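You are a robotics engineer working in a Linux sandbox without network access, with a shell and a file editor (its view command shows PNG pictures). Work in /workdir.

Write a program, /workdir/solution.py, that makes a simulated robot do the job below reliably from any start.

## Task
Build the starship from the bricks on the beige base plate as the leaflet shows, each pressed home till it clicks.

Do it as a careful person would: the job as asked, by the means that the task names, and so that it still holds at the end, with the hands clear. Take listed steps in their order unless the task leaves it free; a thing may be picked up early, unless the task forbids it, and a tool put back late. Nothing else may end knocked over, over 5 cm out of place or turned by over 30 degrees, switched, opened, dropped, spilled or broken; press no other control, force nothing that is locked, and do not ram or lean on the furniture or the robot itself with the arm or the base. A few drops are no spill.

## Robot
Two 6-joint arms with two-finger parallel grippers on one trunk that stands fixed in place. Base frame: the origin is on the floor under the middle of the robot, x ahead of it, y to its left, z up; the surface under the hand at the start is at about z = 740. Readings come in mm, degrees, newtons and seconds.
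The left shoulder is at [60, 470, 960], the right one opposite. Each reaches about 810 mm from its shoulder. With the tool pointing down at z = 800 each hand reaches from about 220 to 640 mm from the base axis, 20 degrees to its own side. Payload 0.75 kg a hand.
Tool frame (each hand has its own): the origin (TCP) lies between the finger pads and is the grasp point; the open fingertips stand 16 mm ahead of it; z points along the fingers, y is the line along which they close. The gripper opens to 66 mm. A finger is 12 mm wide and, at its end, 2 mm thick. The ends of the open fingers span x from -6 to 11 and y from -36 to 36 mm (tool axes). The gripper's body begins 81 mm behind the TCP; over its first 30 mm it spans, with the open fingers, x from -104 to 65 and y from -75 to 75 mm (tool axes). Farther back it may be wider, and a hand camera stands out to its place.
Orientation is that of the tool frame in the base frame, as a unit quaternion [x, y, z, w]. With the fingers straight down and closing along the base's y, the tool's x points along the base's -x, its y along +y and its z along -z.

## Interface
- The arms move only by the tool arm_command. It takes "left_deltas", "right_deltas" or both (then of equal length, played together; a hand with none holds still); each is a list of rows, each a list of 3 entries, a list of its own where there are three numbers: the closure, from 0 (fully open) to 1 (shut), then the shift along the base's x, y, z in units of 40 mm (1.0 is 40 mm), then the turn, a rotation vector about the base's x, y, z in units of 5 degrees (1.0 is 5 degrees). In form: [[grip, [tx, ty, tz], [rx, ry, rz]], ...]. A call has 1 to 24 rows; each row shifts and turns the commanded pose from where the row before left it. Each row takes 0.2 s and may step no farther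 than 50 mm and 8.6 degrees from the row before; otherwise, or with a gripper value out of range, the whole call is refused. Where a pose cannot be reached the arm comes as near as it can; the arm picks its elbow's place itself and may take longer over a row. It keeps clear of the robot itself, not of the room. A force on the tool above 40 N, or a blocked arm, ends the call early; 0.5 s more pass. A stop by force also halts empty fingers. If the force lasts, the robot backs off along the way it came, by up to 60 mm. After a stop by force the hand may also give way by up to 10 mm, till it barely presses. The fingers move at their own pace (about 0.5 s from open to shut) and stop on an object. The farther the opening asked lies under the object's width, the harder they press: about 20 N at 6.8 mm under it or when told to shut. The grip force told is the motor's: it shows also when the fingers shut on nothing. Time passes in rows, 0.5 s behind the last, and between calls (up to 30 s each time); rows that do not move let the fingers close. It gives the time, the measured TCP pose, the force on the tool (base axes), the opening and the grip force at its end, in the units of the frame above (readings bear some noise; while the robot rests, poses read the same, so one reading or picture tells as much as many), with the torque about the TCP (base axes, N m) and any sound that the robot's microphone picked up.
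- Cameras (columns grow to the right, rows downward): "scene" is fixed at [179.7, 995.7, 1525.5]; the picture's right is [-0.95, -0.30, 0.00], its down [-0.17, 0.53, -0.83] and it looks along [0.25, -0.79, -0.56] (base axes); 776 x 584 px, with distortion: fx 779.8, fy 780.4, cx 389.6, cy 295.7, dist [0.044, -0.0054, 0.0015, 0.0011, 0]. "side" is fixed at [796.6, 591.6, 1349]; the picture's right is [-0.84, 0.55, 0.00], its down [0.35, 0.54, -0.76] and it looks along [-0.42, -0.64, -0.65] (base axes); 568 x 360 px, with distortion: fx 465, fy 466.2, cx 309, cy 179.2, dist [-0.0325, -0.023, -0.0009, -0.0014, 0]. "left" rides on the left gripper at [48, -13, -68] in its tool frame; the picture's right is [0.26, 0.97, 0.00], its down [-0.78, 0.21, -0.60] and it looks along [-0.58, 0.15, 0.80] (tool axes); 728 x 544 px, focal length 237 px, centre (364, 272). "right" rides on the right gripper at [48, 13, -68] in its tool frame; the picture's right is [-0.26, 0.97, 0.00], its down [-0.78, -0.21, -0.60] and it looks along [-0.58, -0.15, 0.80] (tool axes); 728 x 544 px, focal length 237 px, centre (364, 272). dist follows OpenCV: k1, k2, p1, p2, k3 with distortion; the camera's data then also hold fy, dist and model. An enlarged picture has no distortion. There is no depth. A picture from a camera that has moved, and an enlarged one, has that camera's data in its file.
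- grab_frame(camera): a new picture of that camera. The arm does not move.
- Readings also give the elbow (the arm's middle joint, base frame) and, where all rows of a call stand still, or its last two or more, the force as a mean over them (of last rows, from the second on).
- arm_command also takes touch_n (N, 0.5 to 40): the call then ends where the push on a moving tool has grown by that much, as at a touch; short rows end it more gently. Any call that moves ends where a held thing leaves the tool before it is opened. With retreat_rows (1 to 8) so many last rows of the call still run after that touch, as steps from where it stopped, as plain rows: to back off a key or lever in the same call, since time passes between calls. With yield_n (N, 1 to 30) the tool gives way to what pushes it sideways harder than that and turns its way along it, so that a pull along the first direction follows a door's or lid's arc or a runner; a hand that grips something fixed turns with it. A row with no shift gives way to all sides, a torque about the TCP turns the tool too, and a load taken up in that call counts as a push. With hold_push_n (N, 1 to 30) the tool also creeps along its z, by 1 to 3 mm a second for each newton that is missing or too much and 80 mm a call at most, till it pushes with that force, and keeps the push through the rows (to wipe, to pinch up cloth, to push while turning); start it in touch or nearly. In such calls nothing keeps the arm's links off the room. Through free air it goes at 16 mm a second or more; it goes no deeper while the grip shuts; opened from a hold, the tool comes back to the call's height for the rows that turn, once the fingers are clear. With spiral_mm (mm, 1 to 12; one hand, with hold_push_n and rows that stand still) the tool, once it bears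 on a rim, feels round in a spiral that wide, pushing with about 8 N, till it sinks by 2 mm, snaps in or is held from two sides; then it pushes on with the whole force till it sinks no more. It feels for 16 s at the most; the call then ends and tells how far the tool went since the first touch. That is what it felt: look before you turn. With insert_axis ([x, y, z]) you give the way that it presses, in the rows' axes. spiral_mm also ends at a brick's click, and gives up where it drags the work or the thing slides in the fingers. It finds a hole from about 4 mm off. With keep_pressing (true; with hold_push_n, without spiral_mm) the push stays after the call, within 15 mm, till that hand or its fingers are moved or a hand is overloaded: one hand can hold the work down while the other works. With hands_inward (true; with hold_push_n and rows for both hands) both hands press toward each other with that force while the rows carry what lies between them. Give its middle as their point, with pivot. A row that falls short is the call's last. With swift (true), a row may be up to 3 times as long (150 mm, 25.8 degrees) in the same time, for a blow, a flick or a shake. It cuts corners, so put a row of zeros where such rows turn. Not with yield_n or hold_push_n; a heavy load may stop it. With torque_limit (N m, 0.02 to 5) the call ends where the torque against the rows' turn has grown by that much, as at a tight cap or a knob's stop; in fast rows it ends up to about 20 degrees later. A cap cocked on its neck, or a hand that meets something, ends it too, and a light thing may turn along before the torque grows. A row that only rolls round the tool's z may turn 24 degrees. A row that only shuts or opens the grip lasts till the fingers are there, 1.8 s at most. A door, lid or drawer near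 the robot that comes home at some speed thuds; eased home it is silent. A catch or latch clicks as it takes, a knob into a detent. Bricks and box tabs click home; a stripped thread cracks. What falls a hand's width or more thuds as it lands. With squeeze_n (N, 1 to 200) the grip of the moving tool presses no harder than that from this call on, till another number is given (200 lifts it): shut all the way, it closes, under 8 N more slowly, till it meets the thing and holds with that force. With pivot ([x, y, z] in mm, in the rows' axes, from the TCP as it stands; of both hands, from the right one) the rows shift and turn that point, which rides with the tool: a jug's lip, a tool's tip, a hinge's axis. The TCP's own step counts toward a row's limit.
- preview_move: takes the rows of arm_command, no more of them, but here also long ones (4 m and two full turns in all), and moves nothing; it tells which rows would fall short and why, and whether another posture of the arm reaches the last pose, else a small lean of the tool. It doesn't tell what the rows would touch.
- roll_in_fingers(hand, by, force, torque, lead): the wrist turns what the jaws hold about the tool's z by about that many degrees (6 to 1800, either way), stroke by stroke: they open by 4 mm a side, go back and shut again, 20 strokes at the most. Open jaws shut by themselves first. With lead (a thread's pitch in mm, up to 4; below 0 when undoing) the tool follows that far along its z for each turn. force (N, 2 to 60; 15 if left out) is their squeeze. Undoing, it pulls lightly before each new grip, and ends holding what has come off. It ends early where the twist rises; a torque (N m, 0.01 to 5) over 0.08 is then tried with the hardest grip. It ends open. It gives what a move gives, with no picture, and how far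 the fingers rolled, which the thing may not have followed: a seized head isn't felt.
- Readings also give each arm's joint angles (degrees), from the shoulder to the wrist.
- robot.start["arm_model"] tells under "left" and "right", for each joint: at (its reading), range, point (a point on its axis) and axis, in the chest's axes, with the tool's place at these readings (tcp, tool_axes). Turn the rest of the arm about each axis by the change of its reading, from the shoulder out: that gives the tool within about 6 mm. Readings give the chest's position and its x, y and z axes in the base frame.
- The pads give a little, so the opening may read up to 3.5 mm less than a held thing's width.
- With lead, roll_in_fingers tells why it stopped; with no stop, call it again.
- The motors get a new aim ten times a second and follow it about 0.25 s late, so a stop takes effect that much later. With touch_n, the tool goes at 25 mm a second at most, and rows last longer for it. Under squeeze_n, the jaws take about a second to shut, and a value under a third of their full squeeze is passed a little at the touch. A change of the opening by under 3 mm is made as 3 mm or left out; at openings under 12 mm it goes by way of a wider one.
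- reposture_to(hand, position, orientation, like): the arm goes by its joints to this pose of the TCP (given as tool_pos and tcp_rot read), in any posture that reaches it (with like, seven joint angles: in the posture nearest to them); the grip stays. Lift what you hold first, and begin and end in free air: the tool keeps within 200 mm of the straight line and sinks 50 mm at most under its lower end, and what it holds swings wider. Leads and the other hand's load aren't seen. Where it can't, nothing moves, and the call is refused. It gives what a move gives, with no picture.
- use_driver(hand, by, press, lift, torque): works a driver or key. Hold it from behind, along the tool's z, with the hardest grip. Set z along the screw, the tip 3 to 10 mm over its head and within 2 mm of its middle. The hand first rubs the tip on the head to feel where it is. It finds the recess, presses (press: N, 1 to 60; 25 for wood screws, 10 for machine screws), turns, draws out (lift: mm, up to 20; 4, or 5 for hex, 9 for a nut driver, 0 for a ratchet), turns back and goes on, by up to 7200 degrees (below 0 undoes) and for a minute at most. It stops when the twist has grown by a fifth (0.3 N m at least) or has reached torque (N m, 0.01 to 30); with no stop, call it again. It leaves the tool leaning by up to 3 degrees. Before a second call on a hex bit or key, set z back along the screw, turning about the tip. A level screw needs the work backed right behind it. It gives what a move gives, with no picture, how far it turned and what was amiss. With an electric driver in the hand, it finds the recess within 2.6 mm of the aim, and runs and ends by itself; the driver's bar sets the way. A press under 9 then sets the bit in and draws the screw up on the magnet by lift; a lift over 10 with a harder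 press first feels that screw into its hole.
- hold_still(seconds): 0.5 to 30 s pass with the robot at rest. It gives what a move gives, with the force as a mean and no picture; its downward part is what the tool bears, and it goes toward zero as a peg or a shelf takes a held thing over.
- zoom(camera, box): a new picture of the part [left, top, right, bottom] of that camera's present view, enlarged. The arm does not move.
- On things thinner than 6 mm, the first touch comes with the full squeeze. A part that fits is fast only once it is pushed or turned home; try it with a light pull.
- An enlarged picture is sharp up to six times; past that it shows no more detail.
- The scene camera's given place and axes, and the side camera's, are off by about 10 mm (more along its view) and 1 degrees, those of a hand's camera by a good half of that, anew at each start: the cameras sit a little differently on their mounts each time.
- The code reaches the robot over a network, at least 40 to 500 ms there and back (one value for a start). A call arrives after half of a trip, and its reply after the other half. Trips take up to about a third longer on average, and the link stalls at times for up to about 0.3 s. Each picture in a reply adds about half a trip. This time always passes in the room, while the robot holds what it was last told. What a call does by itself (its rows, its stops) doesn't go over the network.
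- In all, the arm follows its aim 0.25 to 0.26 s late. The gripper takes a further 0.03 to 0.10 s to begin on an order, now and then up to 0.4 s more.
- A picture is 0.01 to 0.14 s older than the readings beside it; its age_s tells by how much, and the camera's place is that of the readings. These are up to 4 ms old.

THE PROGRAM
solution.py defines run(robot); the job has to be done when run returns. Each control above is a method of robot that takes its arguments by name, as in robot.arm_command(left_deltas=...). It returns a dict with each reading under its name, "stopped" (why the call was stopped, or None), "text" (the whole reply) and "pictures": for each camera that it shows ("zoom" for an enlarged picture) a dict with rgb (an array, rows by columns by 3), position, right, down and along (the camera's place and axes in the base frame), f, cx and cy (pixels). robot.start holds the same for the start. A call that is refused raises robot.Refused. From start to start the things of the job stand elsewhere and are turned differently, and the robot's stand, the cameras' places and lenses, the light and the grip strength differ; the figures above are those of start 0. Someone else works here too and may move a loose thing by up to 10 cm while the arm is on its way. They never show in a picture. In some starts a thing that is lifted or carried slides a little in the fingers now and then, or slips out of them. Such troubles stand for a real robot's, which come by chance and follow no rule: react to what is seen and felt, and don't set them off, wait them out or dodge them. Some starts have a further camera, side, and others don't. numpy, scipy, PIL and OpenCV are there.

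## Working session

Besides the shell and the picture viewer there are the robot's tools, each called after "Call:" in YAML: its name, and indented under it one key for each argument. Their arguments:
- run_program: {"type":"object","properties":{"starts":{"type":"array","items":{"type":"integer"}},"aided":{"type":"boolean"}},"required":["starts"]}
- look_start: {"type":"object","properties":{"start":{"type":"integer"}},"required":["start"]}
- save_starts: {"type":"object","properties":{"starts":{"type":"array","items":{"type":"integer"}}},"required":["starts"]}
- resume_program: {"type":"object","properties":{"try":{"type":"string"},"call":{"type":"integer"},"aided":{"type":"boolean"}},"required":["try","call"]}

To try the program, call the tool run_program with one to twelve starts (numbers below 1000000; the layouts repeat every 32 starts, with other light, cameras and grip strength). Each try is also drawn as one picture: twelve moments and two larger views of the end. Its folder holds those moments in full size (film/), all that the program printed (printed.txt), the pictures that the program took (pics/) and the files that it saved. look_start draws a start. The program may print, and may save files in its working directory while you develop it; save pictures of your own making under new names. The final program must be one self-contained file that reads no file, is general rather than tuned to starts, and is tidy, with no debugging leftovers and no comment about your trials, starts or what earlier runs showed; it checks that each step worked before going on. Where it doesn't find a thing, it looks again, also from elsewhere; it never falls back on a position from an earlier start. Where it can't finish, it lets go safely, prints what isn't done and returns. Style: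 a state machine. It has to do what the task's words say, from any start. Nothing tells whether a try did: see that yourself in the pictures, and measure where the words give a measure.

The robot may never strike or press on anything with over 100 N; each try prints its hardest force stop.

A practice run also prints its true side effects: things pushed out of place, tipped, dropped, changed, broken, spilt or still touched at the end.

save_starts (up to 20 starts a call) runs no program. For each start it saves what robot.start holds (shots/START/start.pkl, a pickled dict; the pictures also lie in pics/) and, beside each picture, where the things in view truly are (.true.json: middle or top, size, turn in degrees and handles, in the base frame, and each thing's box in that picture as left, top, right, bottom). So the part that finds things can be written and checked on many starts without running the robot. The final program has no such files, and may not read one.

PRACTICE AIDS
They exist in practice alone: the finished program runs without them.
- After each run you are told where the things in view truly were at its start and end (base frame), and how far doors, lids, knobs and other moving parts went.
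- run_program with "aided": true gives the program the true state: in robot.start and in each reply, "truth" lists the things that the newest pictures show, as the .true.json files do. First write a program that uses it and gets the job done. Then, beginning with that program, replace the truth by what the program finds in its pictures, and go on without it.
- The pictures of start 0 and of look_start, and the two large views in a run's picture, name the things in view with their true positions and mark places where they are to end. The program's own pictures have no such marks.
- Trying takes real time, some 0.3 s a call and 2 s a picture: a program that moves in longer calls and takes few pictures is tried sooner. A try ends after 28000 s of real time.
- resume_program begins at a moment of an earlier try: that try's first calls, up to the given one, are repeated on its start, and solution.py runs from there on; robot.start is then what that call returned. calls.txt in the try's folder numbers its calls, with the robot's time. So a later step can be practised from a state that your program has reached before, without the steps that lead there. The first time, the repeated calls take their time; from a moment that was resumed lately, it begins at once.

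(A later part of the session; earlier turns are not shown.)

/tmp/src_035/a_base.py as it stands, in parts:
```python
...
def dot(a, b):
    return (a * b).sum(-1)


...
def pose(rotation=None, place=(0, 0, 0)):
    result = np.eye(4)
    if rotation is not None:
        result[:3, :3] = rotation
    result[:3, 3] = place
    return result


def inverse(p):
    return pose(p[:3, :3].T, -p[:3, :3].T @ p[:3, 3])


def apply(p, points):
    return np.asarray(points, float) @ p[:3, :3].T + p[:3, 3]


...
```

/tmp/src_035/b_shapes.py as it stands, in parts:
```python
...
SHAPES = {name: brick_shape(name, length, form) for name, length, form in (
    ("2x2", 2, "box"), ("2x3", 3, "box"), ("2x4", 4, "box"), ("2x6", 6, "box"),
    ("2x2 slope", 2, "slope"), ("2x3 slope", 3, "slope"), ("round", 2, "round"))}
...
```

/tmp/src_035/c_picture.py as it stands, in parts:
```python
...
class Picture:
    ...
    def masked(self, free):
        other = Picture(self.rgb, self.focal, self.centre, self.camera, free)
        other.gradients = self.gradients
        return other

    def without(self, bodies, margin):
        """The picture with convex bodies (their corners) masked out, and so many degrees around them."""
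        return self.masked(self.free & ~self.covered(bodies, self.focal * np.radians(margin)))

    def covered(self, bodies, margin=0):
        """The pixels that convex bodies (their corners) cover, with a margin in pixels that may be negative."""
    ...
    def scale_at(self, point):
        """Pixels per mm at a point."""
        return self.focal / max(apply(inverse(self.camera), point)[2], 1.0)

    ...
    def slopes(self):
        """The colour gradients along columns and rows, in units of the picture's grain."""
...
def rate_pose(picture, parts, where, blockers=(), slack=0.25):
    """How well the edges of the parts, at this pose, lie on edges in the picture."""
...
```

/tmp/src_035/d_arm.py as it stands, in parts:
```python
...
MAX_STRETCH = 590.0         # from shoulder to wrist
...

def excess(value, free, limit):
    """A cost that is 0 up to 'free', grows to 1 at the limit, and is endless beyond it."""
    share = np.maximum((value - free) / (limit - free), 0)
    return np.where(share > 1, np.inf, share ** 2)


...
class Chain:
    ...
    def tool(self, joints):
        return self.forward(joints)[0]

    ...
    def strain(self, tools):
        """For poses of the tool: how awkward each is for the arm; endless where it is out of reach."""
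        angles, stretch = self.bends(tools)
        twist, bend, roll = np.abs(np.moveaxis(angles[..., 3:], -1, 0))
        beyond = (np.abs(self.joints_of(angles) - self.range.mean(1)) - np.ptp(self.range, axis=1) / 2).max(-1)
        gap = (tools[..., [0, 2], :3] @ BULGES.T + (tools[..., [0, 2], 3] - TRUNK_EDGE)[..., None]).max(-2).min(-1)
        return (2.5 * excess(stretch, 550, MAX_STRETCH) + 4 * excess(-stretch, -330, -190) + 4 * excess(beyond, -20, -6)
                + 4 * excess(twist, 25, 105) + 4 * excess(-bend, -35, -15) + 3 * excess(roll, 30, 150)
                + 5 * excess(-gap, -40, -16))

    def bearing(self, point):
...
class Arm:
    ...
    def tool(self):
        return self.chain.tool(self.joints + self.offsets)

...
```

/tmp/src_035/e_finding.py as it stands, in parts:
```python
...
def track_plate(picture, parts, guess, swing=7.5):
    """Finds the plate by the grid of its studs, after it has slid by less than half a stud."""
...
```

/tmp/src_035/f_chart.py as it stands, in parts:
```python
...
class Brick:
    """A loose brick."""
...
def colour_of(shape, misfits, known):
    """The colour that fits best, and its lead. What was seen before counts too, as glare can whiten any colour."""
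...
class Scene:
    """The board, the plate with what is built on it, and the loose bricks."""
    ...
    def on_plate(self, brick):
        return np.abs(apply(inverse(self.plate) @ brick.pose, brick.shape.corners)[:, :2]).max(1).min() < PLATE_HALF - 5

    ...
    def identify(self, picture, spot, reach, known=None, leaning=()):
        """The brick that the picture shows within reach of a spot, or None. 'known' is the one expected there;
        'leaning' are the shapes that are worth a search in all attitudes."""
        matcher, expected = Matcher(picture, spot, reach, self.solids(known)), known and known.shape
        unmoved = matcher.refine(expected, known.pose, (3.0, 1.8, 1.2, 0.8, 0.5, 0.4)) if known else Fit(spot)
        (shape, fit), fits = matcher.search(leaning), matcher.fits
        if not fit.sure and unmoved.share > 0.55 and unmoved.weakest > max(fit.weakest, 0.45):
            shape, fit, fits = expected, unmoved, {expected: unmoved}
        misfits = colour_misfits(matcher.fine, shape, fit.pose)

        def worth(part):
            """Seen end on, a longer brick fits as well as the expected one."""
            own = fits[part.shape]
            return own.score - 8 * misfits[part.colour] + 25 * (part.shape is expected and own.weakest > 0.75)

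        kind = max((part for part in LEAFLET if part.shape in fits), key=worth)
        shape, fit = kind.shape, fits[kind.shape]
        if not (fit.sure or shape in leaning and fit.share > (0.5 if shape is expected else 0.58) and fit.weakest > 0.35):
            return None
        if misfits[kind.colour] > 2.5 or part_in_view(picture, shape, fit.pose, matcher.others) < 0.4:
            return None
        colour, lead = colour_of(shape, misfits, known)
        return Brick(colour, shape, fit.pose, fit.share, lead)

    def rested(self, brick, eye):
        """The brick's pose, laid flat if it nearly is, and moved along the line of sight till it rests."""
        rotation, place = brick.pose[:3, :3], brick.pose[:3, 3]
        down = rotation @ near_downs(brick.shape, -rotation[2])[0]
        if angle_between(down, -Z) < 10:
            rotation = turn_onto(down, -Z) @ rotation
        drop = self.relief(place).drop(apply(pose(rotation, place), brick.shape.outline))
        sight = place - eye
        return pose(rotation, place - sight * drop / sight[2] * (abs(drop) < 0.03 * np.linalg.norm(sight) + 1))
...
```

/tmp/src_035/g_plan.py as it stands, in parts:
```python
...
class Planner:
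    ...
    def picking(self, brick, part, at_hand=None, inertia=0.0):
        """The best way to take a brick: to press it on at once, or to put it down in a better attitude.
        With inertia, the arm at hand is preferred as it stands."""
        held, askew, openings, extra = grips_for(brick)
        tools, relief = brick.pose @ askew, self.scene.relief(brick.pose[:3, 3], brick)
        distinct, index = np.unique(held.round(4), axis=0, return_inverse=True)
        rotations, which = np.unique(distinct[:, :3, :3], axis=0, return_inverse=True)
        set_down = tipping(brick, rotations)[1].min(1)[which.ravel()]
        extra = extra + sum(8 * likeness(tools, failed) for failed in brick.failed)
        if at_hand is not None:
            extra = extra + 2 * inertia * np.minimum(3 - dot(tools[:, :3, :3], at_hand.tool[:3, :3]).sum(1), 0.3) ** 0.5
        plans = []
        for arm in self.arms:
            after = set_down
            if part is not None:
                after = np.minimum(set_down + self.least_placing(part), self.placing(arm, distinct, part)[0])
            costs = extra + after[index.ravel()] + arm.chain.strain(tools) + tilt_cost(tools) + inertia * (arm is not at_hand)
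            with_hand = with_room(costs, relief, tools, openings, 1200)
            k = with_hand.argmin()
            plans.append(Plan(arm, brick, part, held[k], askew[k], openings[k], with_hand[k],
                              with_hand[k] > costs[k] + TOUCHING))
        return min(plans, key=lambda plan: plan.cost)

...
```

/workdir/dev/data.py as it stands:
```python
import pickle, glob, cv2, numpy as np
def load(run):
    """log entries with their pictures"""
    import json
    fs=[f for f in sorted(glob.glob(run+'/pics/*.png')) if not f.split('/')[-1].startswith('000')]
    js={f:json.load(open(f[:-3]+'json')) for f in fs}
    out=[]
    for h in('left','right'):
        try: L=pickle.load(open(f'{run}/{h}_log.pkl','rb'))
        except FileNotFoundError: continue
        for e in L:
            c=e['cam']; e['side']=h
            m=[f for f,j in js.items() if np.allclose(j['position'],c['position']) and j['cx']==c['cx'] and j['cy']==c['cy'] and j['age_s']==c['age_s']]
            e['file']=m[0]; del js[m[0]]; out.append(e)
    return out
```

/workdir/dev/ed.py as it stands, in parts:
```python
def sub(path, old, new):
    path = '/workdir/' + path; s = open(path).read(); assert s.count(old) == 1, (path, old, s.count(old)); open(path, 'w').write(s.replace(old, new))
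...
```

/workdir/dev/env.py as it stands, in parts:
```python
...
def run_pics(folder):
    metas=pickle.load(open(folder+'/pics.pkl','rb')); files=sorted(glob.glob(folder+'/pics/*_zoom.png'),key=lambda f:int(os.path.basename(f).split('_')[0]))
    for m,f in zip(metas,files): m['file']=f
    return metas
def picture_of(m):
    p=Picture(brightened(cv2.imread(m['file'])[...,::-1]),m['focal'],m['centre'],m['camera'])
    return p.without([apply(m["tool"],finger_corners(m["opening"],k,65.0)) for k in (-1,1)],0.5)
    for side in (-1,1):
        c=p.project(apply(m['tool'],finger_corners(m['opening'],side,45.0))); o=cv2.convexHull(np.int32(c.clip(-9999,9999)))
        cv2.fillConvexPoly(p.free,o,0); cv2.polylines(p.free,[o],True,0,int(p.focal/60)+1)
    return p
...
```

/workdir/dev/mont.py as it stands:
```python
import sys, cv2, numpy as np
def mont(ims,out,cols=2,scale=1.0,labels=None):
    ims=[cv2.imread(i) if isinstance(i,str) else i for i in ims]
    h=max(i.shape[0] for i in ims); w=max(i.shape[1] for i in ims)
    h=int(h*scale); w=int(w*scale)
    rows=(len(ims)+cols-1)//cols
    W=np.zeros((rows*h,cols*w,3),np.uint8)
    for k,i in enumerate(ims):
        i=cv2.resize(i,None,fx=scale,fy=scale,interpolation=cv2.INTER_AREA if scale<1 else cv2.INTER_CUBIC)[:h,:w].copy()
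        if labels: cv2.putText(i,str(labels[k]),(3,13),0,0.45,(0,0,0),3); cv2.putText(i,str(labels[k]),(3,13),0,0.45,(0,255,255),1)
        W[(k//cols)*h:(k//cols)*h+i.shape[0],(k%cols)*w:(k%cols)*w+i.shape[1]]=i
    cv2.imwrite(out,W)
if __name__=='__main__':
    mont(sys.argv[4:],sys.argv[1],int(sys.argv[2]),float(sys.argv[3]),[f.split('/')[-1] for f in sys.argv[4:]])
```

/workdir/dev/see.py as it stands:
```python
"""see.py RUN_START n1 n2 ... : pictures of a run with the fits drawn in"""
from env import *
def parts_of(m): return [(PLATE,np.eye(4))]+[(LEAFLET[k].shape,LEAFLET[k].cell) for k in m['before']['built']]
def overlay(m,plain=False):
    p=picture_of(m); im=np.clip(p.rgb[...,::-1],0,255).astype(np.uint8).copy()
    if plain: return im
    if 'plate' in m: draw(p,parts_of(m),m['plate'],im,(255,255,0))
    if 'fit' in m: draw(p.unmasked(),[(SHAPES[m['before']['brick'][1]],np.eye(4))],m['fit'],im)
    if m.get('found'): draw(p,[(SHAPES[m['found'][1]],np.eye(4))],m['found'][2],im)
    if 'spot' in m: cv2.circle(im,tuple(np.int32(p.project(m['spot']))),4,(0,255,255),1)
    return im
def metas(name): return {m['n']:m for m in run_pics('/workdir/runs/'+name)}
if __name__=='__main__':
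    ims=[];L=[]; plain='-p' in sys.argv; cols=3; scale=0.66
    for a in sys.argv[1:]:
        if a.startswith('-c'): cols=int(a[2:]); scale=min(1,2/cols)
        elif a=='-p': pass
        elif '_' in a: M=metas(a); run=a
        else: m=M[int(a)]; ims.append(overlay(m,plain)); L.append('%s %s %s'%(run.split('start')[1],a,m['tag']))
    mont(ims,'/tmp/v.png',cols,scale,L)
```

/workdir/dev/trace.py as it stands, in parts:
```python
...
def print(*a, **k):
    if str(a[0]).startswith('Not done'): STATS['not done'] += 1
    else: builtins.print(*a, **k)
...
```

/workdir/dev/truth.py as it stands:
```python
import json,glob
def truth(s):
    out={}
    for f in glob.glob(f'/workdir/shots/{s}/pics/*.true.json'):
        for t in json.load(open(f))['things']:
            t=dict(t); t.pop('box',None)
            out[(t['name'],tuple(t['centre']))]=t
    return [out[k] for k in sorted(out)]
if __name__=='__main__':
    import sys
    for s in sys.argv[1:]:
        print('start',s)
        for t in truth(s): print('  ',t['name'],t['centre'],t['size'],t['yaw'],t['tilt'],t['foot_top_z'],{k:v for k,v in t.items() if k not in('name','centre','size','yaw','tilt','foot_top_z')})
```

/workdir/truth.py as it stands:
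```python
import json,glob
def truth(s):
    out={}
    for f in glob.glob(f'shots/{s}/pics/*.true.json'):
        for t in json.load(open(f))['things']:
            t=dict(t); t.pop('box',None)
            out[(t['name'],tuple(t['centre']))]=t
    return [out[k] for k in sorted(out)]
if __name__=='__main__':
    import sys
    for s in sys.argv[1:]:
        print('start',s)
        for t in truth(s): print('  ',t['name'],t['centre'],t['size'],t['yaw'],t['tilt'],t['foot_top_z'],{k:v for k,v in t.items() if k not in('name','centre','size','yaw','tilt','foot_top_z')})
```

View /tmp/v.png

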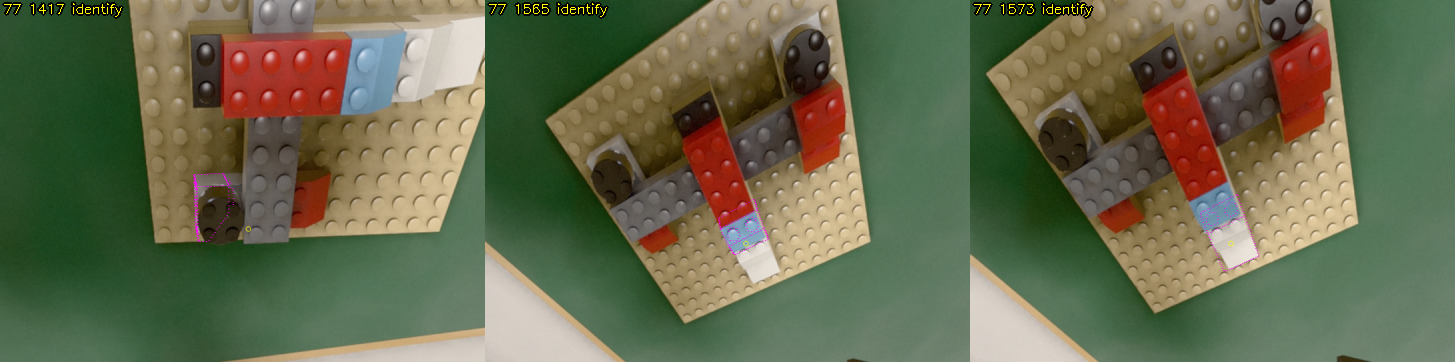

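```bash
cd /workdir/dev; cat env.py; cat > /tmp/gh.py <<'E'
import sys,glob; sys.path.insert(0,'/workdir/dev')
from see import *
for d in sorted(glob.glob('/workdir/runs/0[23]*_start*')):
    try: ms=run_pics(d)
    except Exception as e: continue
    for m in ms:
        if m.get('found') and m['before']['plate'] is not None:
            c,n,P=m['found']; sc=Scene.__new__(Scene); sc.plate=m['before']['plate']
            b=Brick(c,SHAPES[n],P)
            if not sc.on_plate(b): continue
            try: p=picture_of(m)
            except Exception as e: print('nopic',d); continue
            parts=parts_of(m); body=[apply(P,b.shape.extremes)]
            t=time.time()
            pl=track_plate(p.without(body,0.3),parts,sc.plate,3.0)
            p.slopes()
            beh=p.masked(p.free&p.covered(body,-1.0*p.scale_at(P[:3,3])))
            r=rate_pose(beh,parts,pl.pose)
            print(d[-11:],m['n'],m['tag'],c,n,apply(inverse(sc.plate),P[:3,3]).round(),'plate %.2f behind %.2f %.2f score %.0f'%(pl.share,r.share,r.outline,r.score),'%.1fs'%(time.time()-t))
E
python3 /tmp/gh.py 2>&1 | tail -70
```

```text
import glob, pickle, json, time, sys, os
for _f in sorted(glob.glob('/workdir/src/*.py')): exec(compile(open(_f).read(),_f,'exec'))
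from data import load
from mont import mont
from truth import truth
np.set_printoptions(precision=2,suppress=True,linewidth=170)
def campose(c):
    return pose(Rotation.from_matrix(np.array([c['right'],c['down'],c['along']]).T).as_matrix(),c['position'])
def pic_of(e):
    c=e['cam']; return Picture(cv2.imread(e['file'])[...,::-1].copy(),c['f'],(c['cx']-0.5,c['cy']-0.5),campose(c))
def reading(e):
    h=e['side']; return pose(Rotation.from_quat(e['last'][h+'_tcp_rot']).as_matrix(),e['last'][h+'_tool_pos'])
def draw(pic,parts,where,im=None,col=(255,0,255),blockers=(),gain=1):
    if im is None: im=np.clip(np.float32(pic.rgb[...,::-1])*gain,0,255).astype(np.uint8).copy()
    P=visible_edges(pic,parts,where,blockers)[0]
    for u in pic.project(apply(where,P)):
        x,y=np.round(u).astype(int)
        if 0<=x<im.shape[1] and 0<=y<im.shape[0]: im[y,x]=col; im[y,min(x+1,im.shape[1]-1)]=col
    return im
def run_pics(folder):
    metas=pickle.load(open(folder+'/pics.pkl','rb')); files=sorted(glob.glob(folder+'/pics/*_zoom.png'),key=lambda f:int(os.path.basename(f).split('_')[0]))
    for m,f in zip(metas,files): m['file']=f
    return metas
def picture_of(m):
    p=Picture(brightened(cv2.imread(m['file'])[...,::-1]),m['focal'],m['centre'],m['camera'])
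    return p.without([apply(m["tool"],finger_corners(m["opening"],k,65.0)) for k in (-1,1)],0.5)
    for side in (-1,1):
        c=p.project(apply(m['tool'],finger_corners(m['opening'],side,45.0))); o=cv2.convexHull(np.int32(c.clip(-9999,9999)))
        cv2.fillConvexPoly(p.free,o,0); cv2.polylines(p.free,[o],True,0,int(p.focal/60)+1)
    return p
def fingers_of(m): return [(Solid(finger_corners(m['opening'],s,45.0),spacing=99),m['tool'],0.5) for s in (-1,1)]
def shape_named(n):
    return next(s for s in SHAPES.values() if s.form+str(s.length)==n)
/022_start0 188 identify grey 2x6 [-30.  48.  -8.] plate 0.84 behind 0.84 0.99 score 64 0.1s
/022_start0 189 identify dark grey 2x4 [-51.  18.  -3.] plate 0.84 behind 0.88 0.00 score 32 0.1s
/022_start0 205 inspect white 2x3 [-47.  44.  -5.] plate 0.89 behind 0.85 0.00 score 29 0.1s
/022_start0 207 inspect grey 2x6 [-33.  45.  -5.] plate 0.89 behind 0.90 0.00 score 72 0.1s
/022_start0 209 inspect grey 2x6 [-32.  48.  -5.] plate 0.82 behind 0.84 0.66 score 69 0.1s
/022_start0 224 missed grey 2x6 [-43.  40.  -9.] plate 0.55 behind 0.76 0.03 score 25 0.2s
/022_start0 226 inspect white 2x3 slope [-46.  17.   5.] plate 0.45 behind 0.84 0.00 score 17 0.2s
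/022_start0 228 inspect dark grey 2x4 [-42.  46.  -7.] plate 0.52 behind 0.68 0.15 score 20 0.2s
/022_start0 230 inspect white 2x4 [-35.  51.  -5.] plate 0.65 behind 0.92 0.00 score 49 0.1s
/022_start0 232 inspect grey 2x6 [-26.  50.  -4.] plate 0.85 behind 0.93 0.99 score 94 0.1s
/022_start0 234 inspect grey 2x6 [-27.  51.  -3.] plate 0.70 behind 0.91 0.99 score 90 0.2s
/022_start0 249 missed grey 2x6 [-30.  51.  -4.] plate 0.87 behind 0.88 0.99 score 79 0.1s
/022_start0 252 inspect grey 2x6 [-31.  55.  -6.] plate 0.79 behind 0.62 0.13 score 15 0.1s
/022_start0 261 missed grey 2x6 [-24.  53.  -6.] plate 0.70 behind 0.91 0.00 score 72 0.2s
/022_start0 264 inspect grey 2x6 [-8. 52. -6.] plate 0.72 behind 0.91 0.00 score 49 0.2s
/022_start0 266 inspect grey 2x6 [-16.  49.  -7.] plate 0.80 behind 0.82 0.00 score 40 0.1s
/022_start0 268 inspect grey 2x6 [-1. 50. -6.] plate 0.75 behind 0.88 0.00 score 61 0.1s
/022_start0 297 identify grey 2x6 [-52.  31.  -1.] plate 0.83 behind 0.88 0.00 score 49 0.1s
/022_start0 298 identify grey 2x6 [-10.  48.  -3.] plate 0.86 behind 0.85 0.00 score 64 0.1s
/022_start0 310 inspect grey 2x6 [-9. 49. -5.] plate 0.90 behind 0.93 0.00 score 73 0.1s
/022_start0 319 missed grey 2x6 [11. 47. -4.] plate 0.85 behind 0.91 0.00 score 72 0.1s
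/022_start0 321 inspect grey 2x6 [10. 45. -3.] plate 0.92 behind 0.91 0.99 score 89 0.1s
/022_start0 330 missed grey 2x6 [ 8. 42. -2.] plate 0.54 behind 0.87 0.00 score 66 0.2s
/022_start0 332 inspect grey 2x6 [-41.  27.  -3.] plate 0.56 behind 0.89 0.03 score 55 0.1s
/022_start0 359 identify grey 2x6 [-33.  48.  -3.] plate 0.87 behind 0.87 0.99 score 74 0.1s
/022_start0 360 identify grey 2x6 [-49.  17.   2.] plate 0.85 behind 0.88 0.97 score 81 0.1s
/022_start0 373 inspect grey 2x6 [-49.  22.  -5.] plate 0.87 behind 0.93 0.98 score 110 0.1s
/022_start0 375 inspect white 2x4 [-40.  48.  -5.] plate 0.93 behind 0.94 0.99 score 63 0.1s
/022_start0 377 inspect white 2x4 [-40.  48.  -5.] plate 0.93 behind 0.95 0.98 score 64 0.1s
/022_start0 392 missed grey 2x6 [-22.  33.  -4.] plate 0.44 behind 0.89 0.00 score 47 0.2s
/022_start0 394 inspect dark grey 2x4 [-46.  21.  -5.] plate 0.53 behind 0.86 0.00 score 43 0.2s
/022_start0 396 inspect grey 2x6 [-49.  11.  -3.] plate 0.51 behind 0.90 0.00 score 56 0.2s
/022_start0 398 inspect grey 2x6 [-31.  30.  -5.] plate 0.50 behind 0.88 0.00 score 66 0.2s
/022_start0 407 missed grey 2x6 [-18.  29.  -3.] plate 0.43 behind 0.90 0.00 score 71 0.2s
/022_start0 409 inspect grey 2x6 [-39.  15.  -5.] plate 0.31 behind 0.70 0.12 score 40 0.2s
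/022_start0 411 inspect grey 2x6 [-39.  11.  -5.] plate 0.44 behind 0.74 0.05 score 46 0.2s
/022_start0 426 missed black round [-23.  13.  -5.] plate 0.48 behind 0.93 0.00 score 22 0.3s
/022_start0 428 inspect grey 2x6 [-31.  15.  -5.] plate 0.43 behind 0.67 0.40 score 33 0.2s
/022_start0 430 inspect white 2x4 [-31.   1.  -7.] plate 0.40 behind 0.40 0.32 score -9 0.2s
/022_start0 432 inspect grey 2x6 [-31.  -8.  -5.] plate 0.34 behind 0.58 0.34 score 18 0.2s
022_start13 355 identify dark grey 2x4 [-24.  -1.   1.] plate 0.79 behind 0.08 0.00 score -58 0.1s
022_start13 380 inspect dark grey 2x4 [-24.  -1.   1.] plate 0.60 behind 0.08 0.00 score -58 0.3s
/027_start6 162 identify grey 2x6 [-48. -33.  -2.] plate 0.80 behind 0.83 0.00 score 56 0.1s
/027_start6 194 inspect grey 2x6 [-49. -31.  -5.] plate 0.84 behind 0.85 0.00 score 60 0.1s
/027_start6 251 identify white 2x2 slope [-53.  -8.   5.] plate 0.84 behind 0.87 0.00 score 14 0.1s
028_start14 559 identify grey 2x6 [-13. -20.   3.] plate 0.79 behind 0.87 0.83 score 74 0.2s
/028_start5 318 identify white 2x3 slope [36.  0.  6.] plate 0.80 behind 0.22 0.88 score -26 0.1s
/028_start5 322 inspect white 2x3 slope [35.  1.  7.] plate 0.85 behind 0.22 1.00 score -24 0.1s
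/028_start6 963 verify white 2x3 slope [-20.  -0.  34.] plate 0.76 behind 0.06 0.14 score -44 0.3s
/028_start6 965 inspect white 2x3 slope [-20.   0.  35.] plate 0.75 behind 0.04 0.12 score -47 0.6s
032_start41 791 tamp black 2x2 [-33.  -0.  16.] plate 0.79 behind 0.20 0.18 score -33 0.2s
032_start41 793 inspect black 2x2 [-34.  -0.  16.] plate 0.84 behind 0.16 0.17 score -36 0.2s
032_start54 975 tamp red 2x2 slope [-16. -40.  24.] plate 0.73 behind 0.11 0.05 score -28 0.5s
032_start54 977 inspect red 2x2 slope [-16. -40.  24.] plate 0.74 behind 0.07 0.06 score -36 0.5s
035_start68 936 verify black round [-37.  40.  13.] plate 0.81 behind 0.10 0.10 score -33 0.2s
035_start68 940 inspect black round [-37.  40.  14.] plate 0.82 behind 0.33 0.15 score -12 0.2s
035_start77 1417 identify blue 2x2 slope [-36. -34.  21.] plate 0.76 behind 0.64 0.64 score 9 0.2s
035_start77 1565 identify red 2x2 slope [ 4.  1. 33.] plate 0.70 behind 0.75 0.80 score 23 0.6s
035_start77 1573 identify white 2x3 slope [21.  1. 24.] plate 0.72 behind 0.69 0.70 score 22 0.5s
035_start77 1601 identify white 2x3 slope [21.  1. 24.] plate 0.73 behind 0.72 0.74 score 22 0.5s
035_start79 880 verify black round [-34.  43.  14.] plate 0.75 behind 0.20 0.15 score -19 0.2s
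035_start79 882 inspect black round [-33.  42.  13.] plate 0.76 behind 0.30 0.25 score -12 0.2s
```

```bash
cd /workdir; python3 - <<'E'
import sys; sys.path.insert(0,'dev')
from ed import *
sub('src/g_plan.py','np.minimum(3 - dot(tools[:, :3, :3], at_hand.tool[:3, :3]).sum(1), 0.3) ** 0.5','np.clip(3 - dot(tools[:, :3, :3], at_hand.tool[:3, :3]).sum(1), 0, 0.3) ** 0.5')
sub('src/f_chart.py','''        colour, lead = colour_of(shape, misfits, known)
        return Brick(colour, shape, fit.pose, fit.share, lead)
''','''        colour, lead = colour_of(shape, misfits, known)
        brick = Brick(colour, shape, fit.pose, fit.share, lead)
        return None if self.on_plate(brick) and self.seen_through(picture, brick) else brick

    def seen_through(self, picture, brick):
        """Whether the plate and what is built show where this brick would hide them."""
        body, parts = [apply(brick.pose, brick.shape.extremes)], self.parts()
        plate = track_plate(picture.without(body, 0.3), parts, self.plate, 3.0).pose
        behind = picture.masked(picture.free & picture.covered(body, -picture.scale_at(brick.pose[:3, 3])))
        return rate_pose(behind, parts, plate).share > 0.5
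''')
sub('src/d_arm.py','''def excess(value, free, limit):
    """A cost that is 0 up to 'free', grows to 1 at the limit, and is endless beyond it."""
    share = np.maximum((value - free) / (limit - free), 0)
    return np.where(share > 1, np.inf, share ** 2)
''','''def excess(value, free, limit, spare=0.0):
    """A cost that is 0 up to 'free', grows to 1 at the limit, soars over a spare share beyond it, and then is endless."""
    share = np.maximum((value - free) / (limit - free), 0)
    return np.where(share > 1 + spare, np.inf, share ** 2 + 20 * np.maximum(share - 1, 0))
''')
sub('src/d_arm.py','''        return (2.5 * excess(stretch, 550, MAX_STRETCH) + 4 * excess(-stretch, -330, -190) + 4 * excess(beyond, -20, -6)
                + 4 * excess(twist, 25, 105) + 4 * excess(-bend, -35, -15) + 3 * excess(roll, 30, 150)
                + 5 * excess(-gap, -40, -16))
''','''        return (2.5 * excess(stretch, 550, MAX_STRETCH, 0.2) + 4 * excess(-stretch, -330, -190)
                + 4 * excess(beyond, -20, -6, 0.3) + 4 * excess(twist, 25, 105) + 4 * excess(-bend, -35, -15, 0.3)
                + 3 * excess(roll, 30, 150) + 5 * excess(-gap, -40, -16))
''')
E
python3 dev/summ.py 035_start68 | cut -c1-210
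```

```text
== 035_start68 grip ['26.9']
  97 t 197 LAY_OUT  cost 2.7 missing []
 101 t 209 dk 2x4           2 r c4.3  t10  T7 Lhv 15 21 DRAG |1.31| TAMP 24*~ |0.13|
 155 t 276 dk 2x4           2 r c8.3  t3   T24 Lhhv 15 21 |1.10| TAMP 24*~ |0.94|
 211 t 345 white 2x3S       3 l c12.8 t1    SET_DOWN
 233 t 383 white 2x3S       3 r c7.2  t20  T20 Lhhv 15 21 |1.36| TAMP 24~ 33~ |1.80| TAMP* 33 |0.95|
 293 t 457 white 2x4        4 r c0.2  t0   T0 Lhv 15 21 DRAG |1.06| TAMP 24*~ |0.09|
 342 t 514 white 2x4        4 r c4.9  t9   T10 Lhv 15 21 |0.93| TAMP 24*~ |-0.28|
 386 t 567 red 2x2S         5 r c1.2  t0   T0 Lhv* 15 |-0.09|
 418 t 609 red 2x2S         5 l c10.5 t15  T14 Lhhhv* 15 |0.29|
 456 t 658 grey 2x6         6 l c7.6  t0    SET_DOWN
 478 t 697 grey 2x6         6 r c6.0  t15  T15 Lv 15 21 |0.86| TAMP 24*~ |0.77|
 523 t 754 grey 2x6         6 l c12.6 t25   SET_DOWN
 544 t 792 grey 2x6         6 r c4.8  t14  T14 Lhhv 15 21 |1.45| TAMP 24*~ |0.15|
 593 t 851 white 2x3        7 r c4.2  t5   T4 Lhv 15 |3.22| TAMP 24*~ |2.62|
 638 t 908 black 2x2        7 l c10.6 t0    SET_DOWN
 657 t 941 black 2x2        7 r c6.7  t9   T9 Lhv 15* 21 |-0.48|
 697 t 990 white 2x2S       8 l c11.5 t0    SET_DOWN
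 716 t1024 white 2x2S       8 r c6.4  t20  T20 Lhhv 15 21 |0.34| TAMP* 24 |0.11|
 769 t1089 black round      9 l c6.1  t9   T9 Lhhv LIFT_OFF TUGT9 Lhhv LIFT_OFF TUGT10 Lhhv LIFT_OFF TUGT12 Lhv LIFT_OFF TUGT12 Lhv LIFT_OFF TUGT12 L LIFT_OFF TUGT12 REGRIP SET_DOWN
 880 t1225 black round      9 l c12.8 t19  T20 Lhhv LIFT_OFF TUGT20 Lhv 15 21 DRAG |-0.11| |1.27|
 940 t1305 black round      9 r c6.9  t5    PRY 8 TUGT5 Lhhv LIFT_OFF TUGT5 Lhhhv LIFT_OFF TUGT5 Lhhhv LIFT_OFF TUGT5 Lhhhv LIFT_OFF TUGT5 Lhhhhv LIFT_OFF TUGT5 Lhhv LIFT_OFF TUGT5 REGRIP SET_DOWN
1090 t1481 black round      9 r c12.4 t15  T14 Lhhv 15* 21 DRAG |0.55|
1131 t1532 black round      9 r c11.8 t19   SET_DOWN
1148 t1560 black round      9 r c2.1  t4   T4 Lhv 15* 21 |0.82|
1184 t1605 red 2x4         10 r c1.7  t5   T4 Lhv 15 21 |1.23| TAMP 24*~ |0.41|
1231 t1668 blue 2x2S       11 l c18.4 t15   SET_DOWN
1251 t1705 blue 2x2S       11 r c6.4  t19  T19 Lhhhhhv 15* 21 |0.98|
1302 t1767 red 2x2S        12 l c8.8  t9    SET_DOWN
1324 t1810 red 2x2S        12 r c6.0  t15  T14 Lhv 15* 21 |0.10|
1361 t1857 red 2x2S        12 l c13.3 t-13 tw14  MISSED
1373 t1874 red 2x2S        12 l c46.3 t-35 tw29  SET_DOWN
1393 t1905 red 2x2S        12 l c6.5  t15  T11 Lhv 15* 21 |0.20|
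1431 t1950 white 2x3S      13 l c25.7 t30   SET_DOWN
1451 t1983 white 2x3S      13 r c6.0  t14  T15 Lhv 15 21 |1.23| TAMP 24*~ |0.45|
1499 t2039 FINISH 
```

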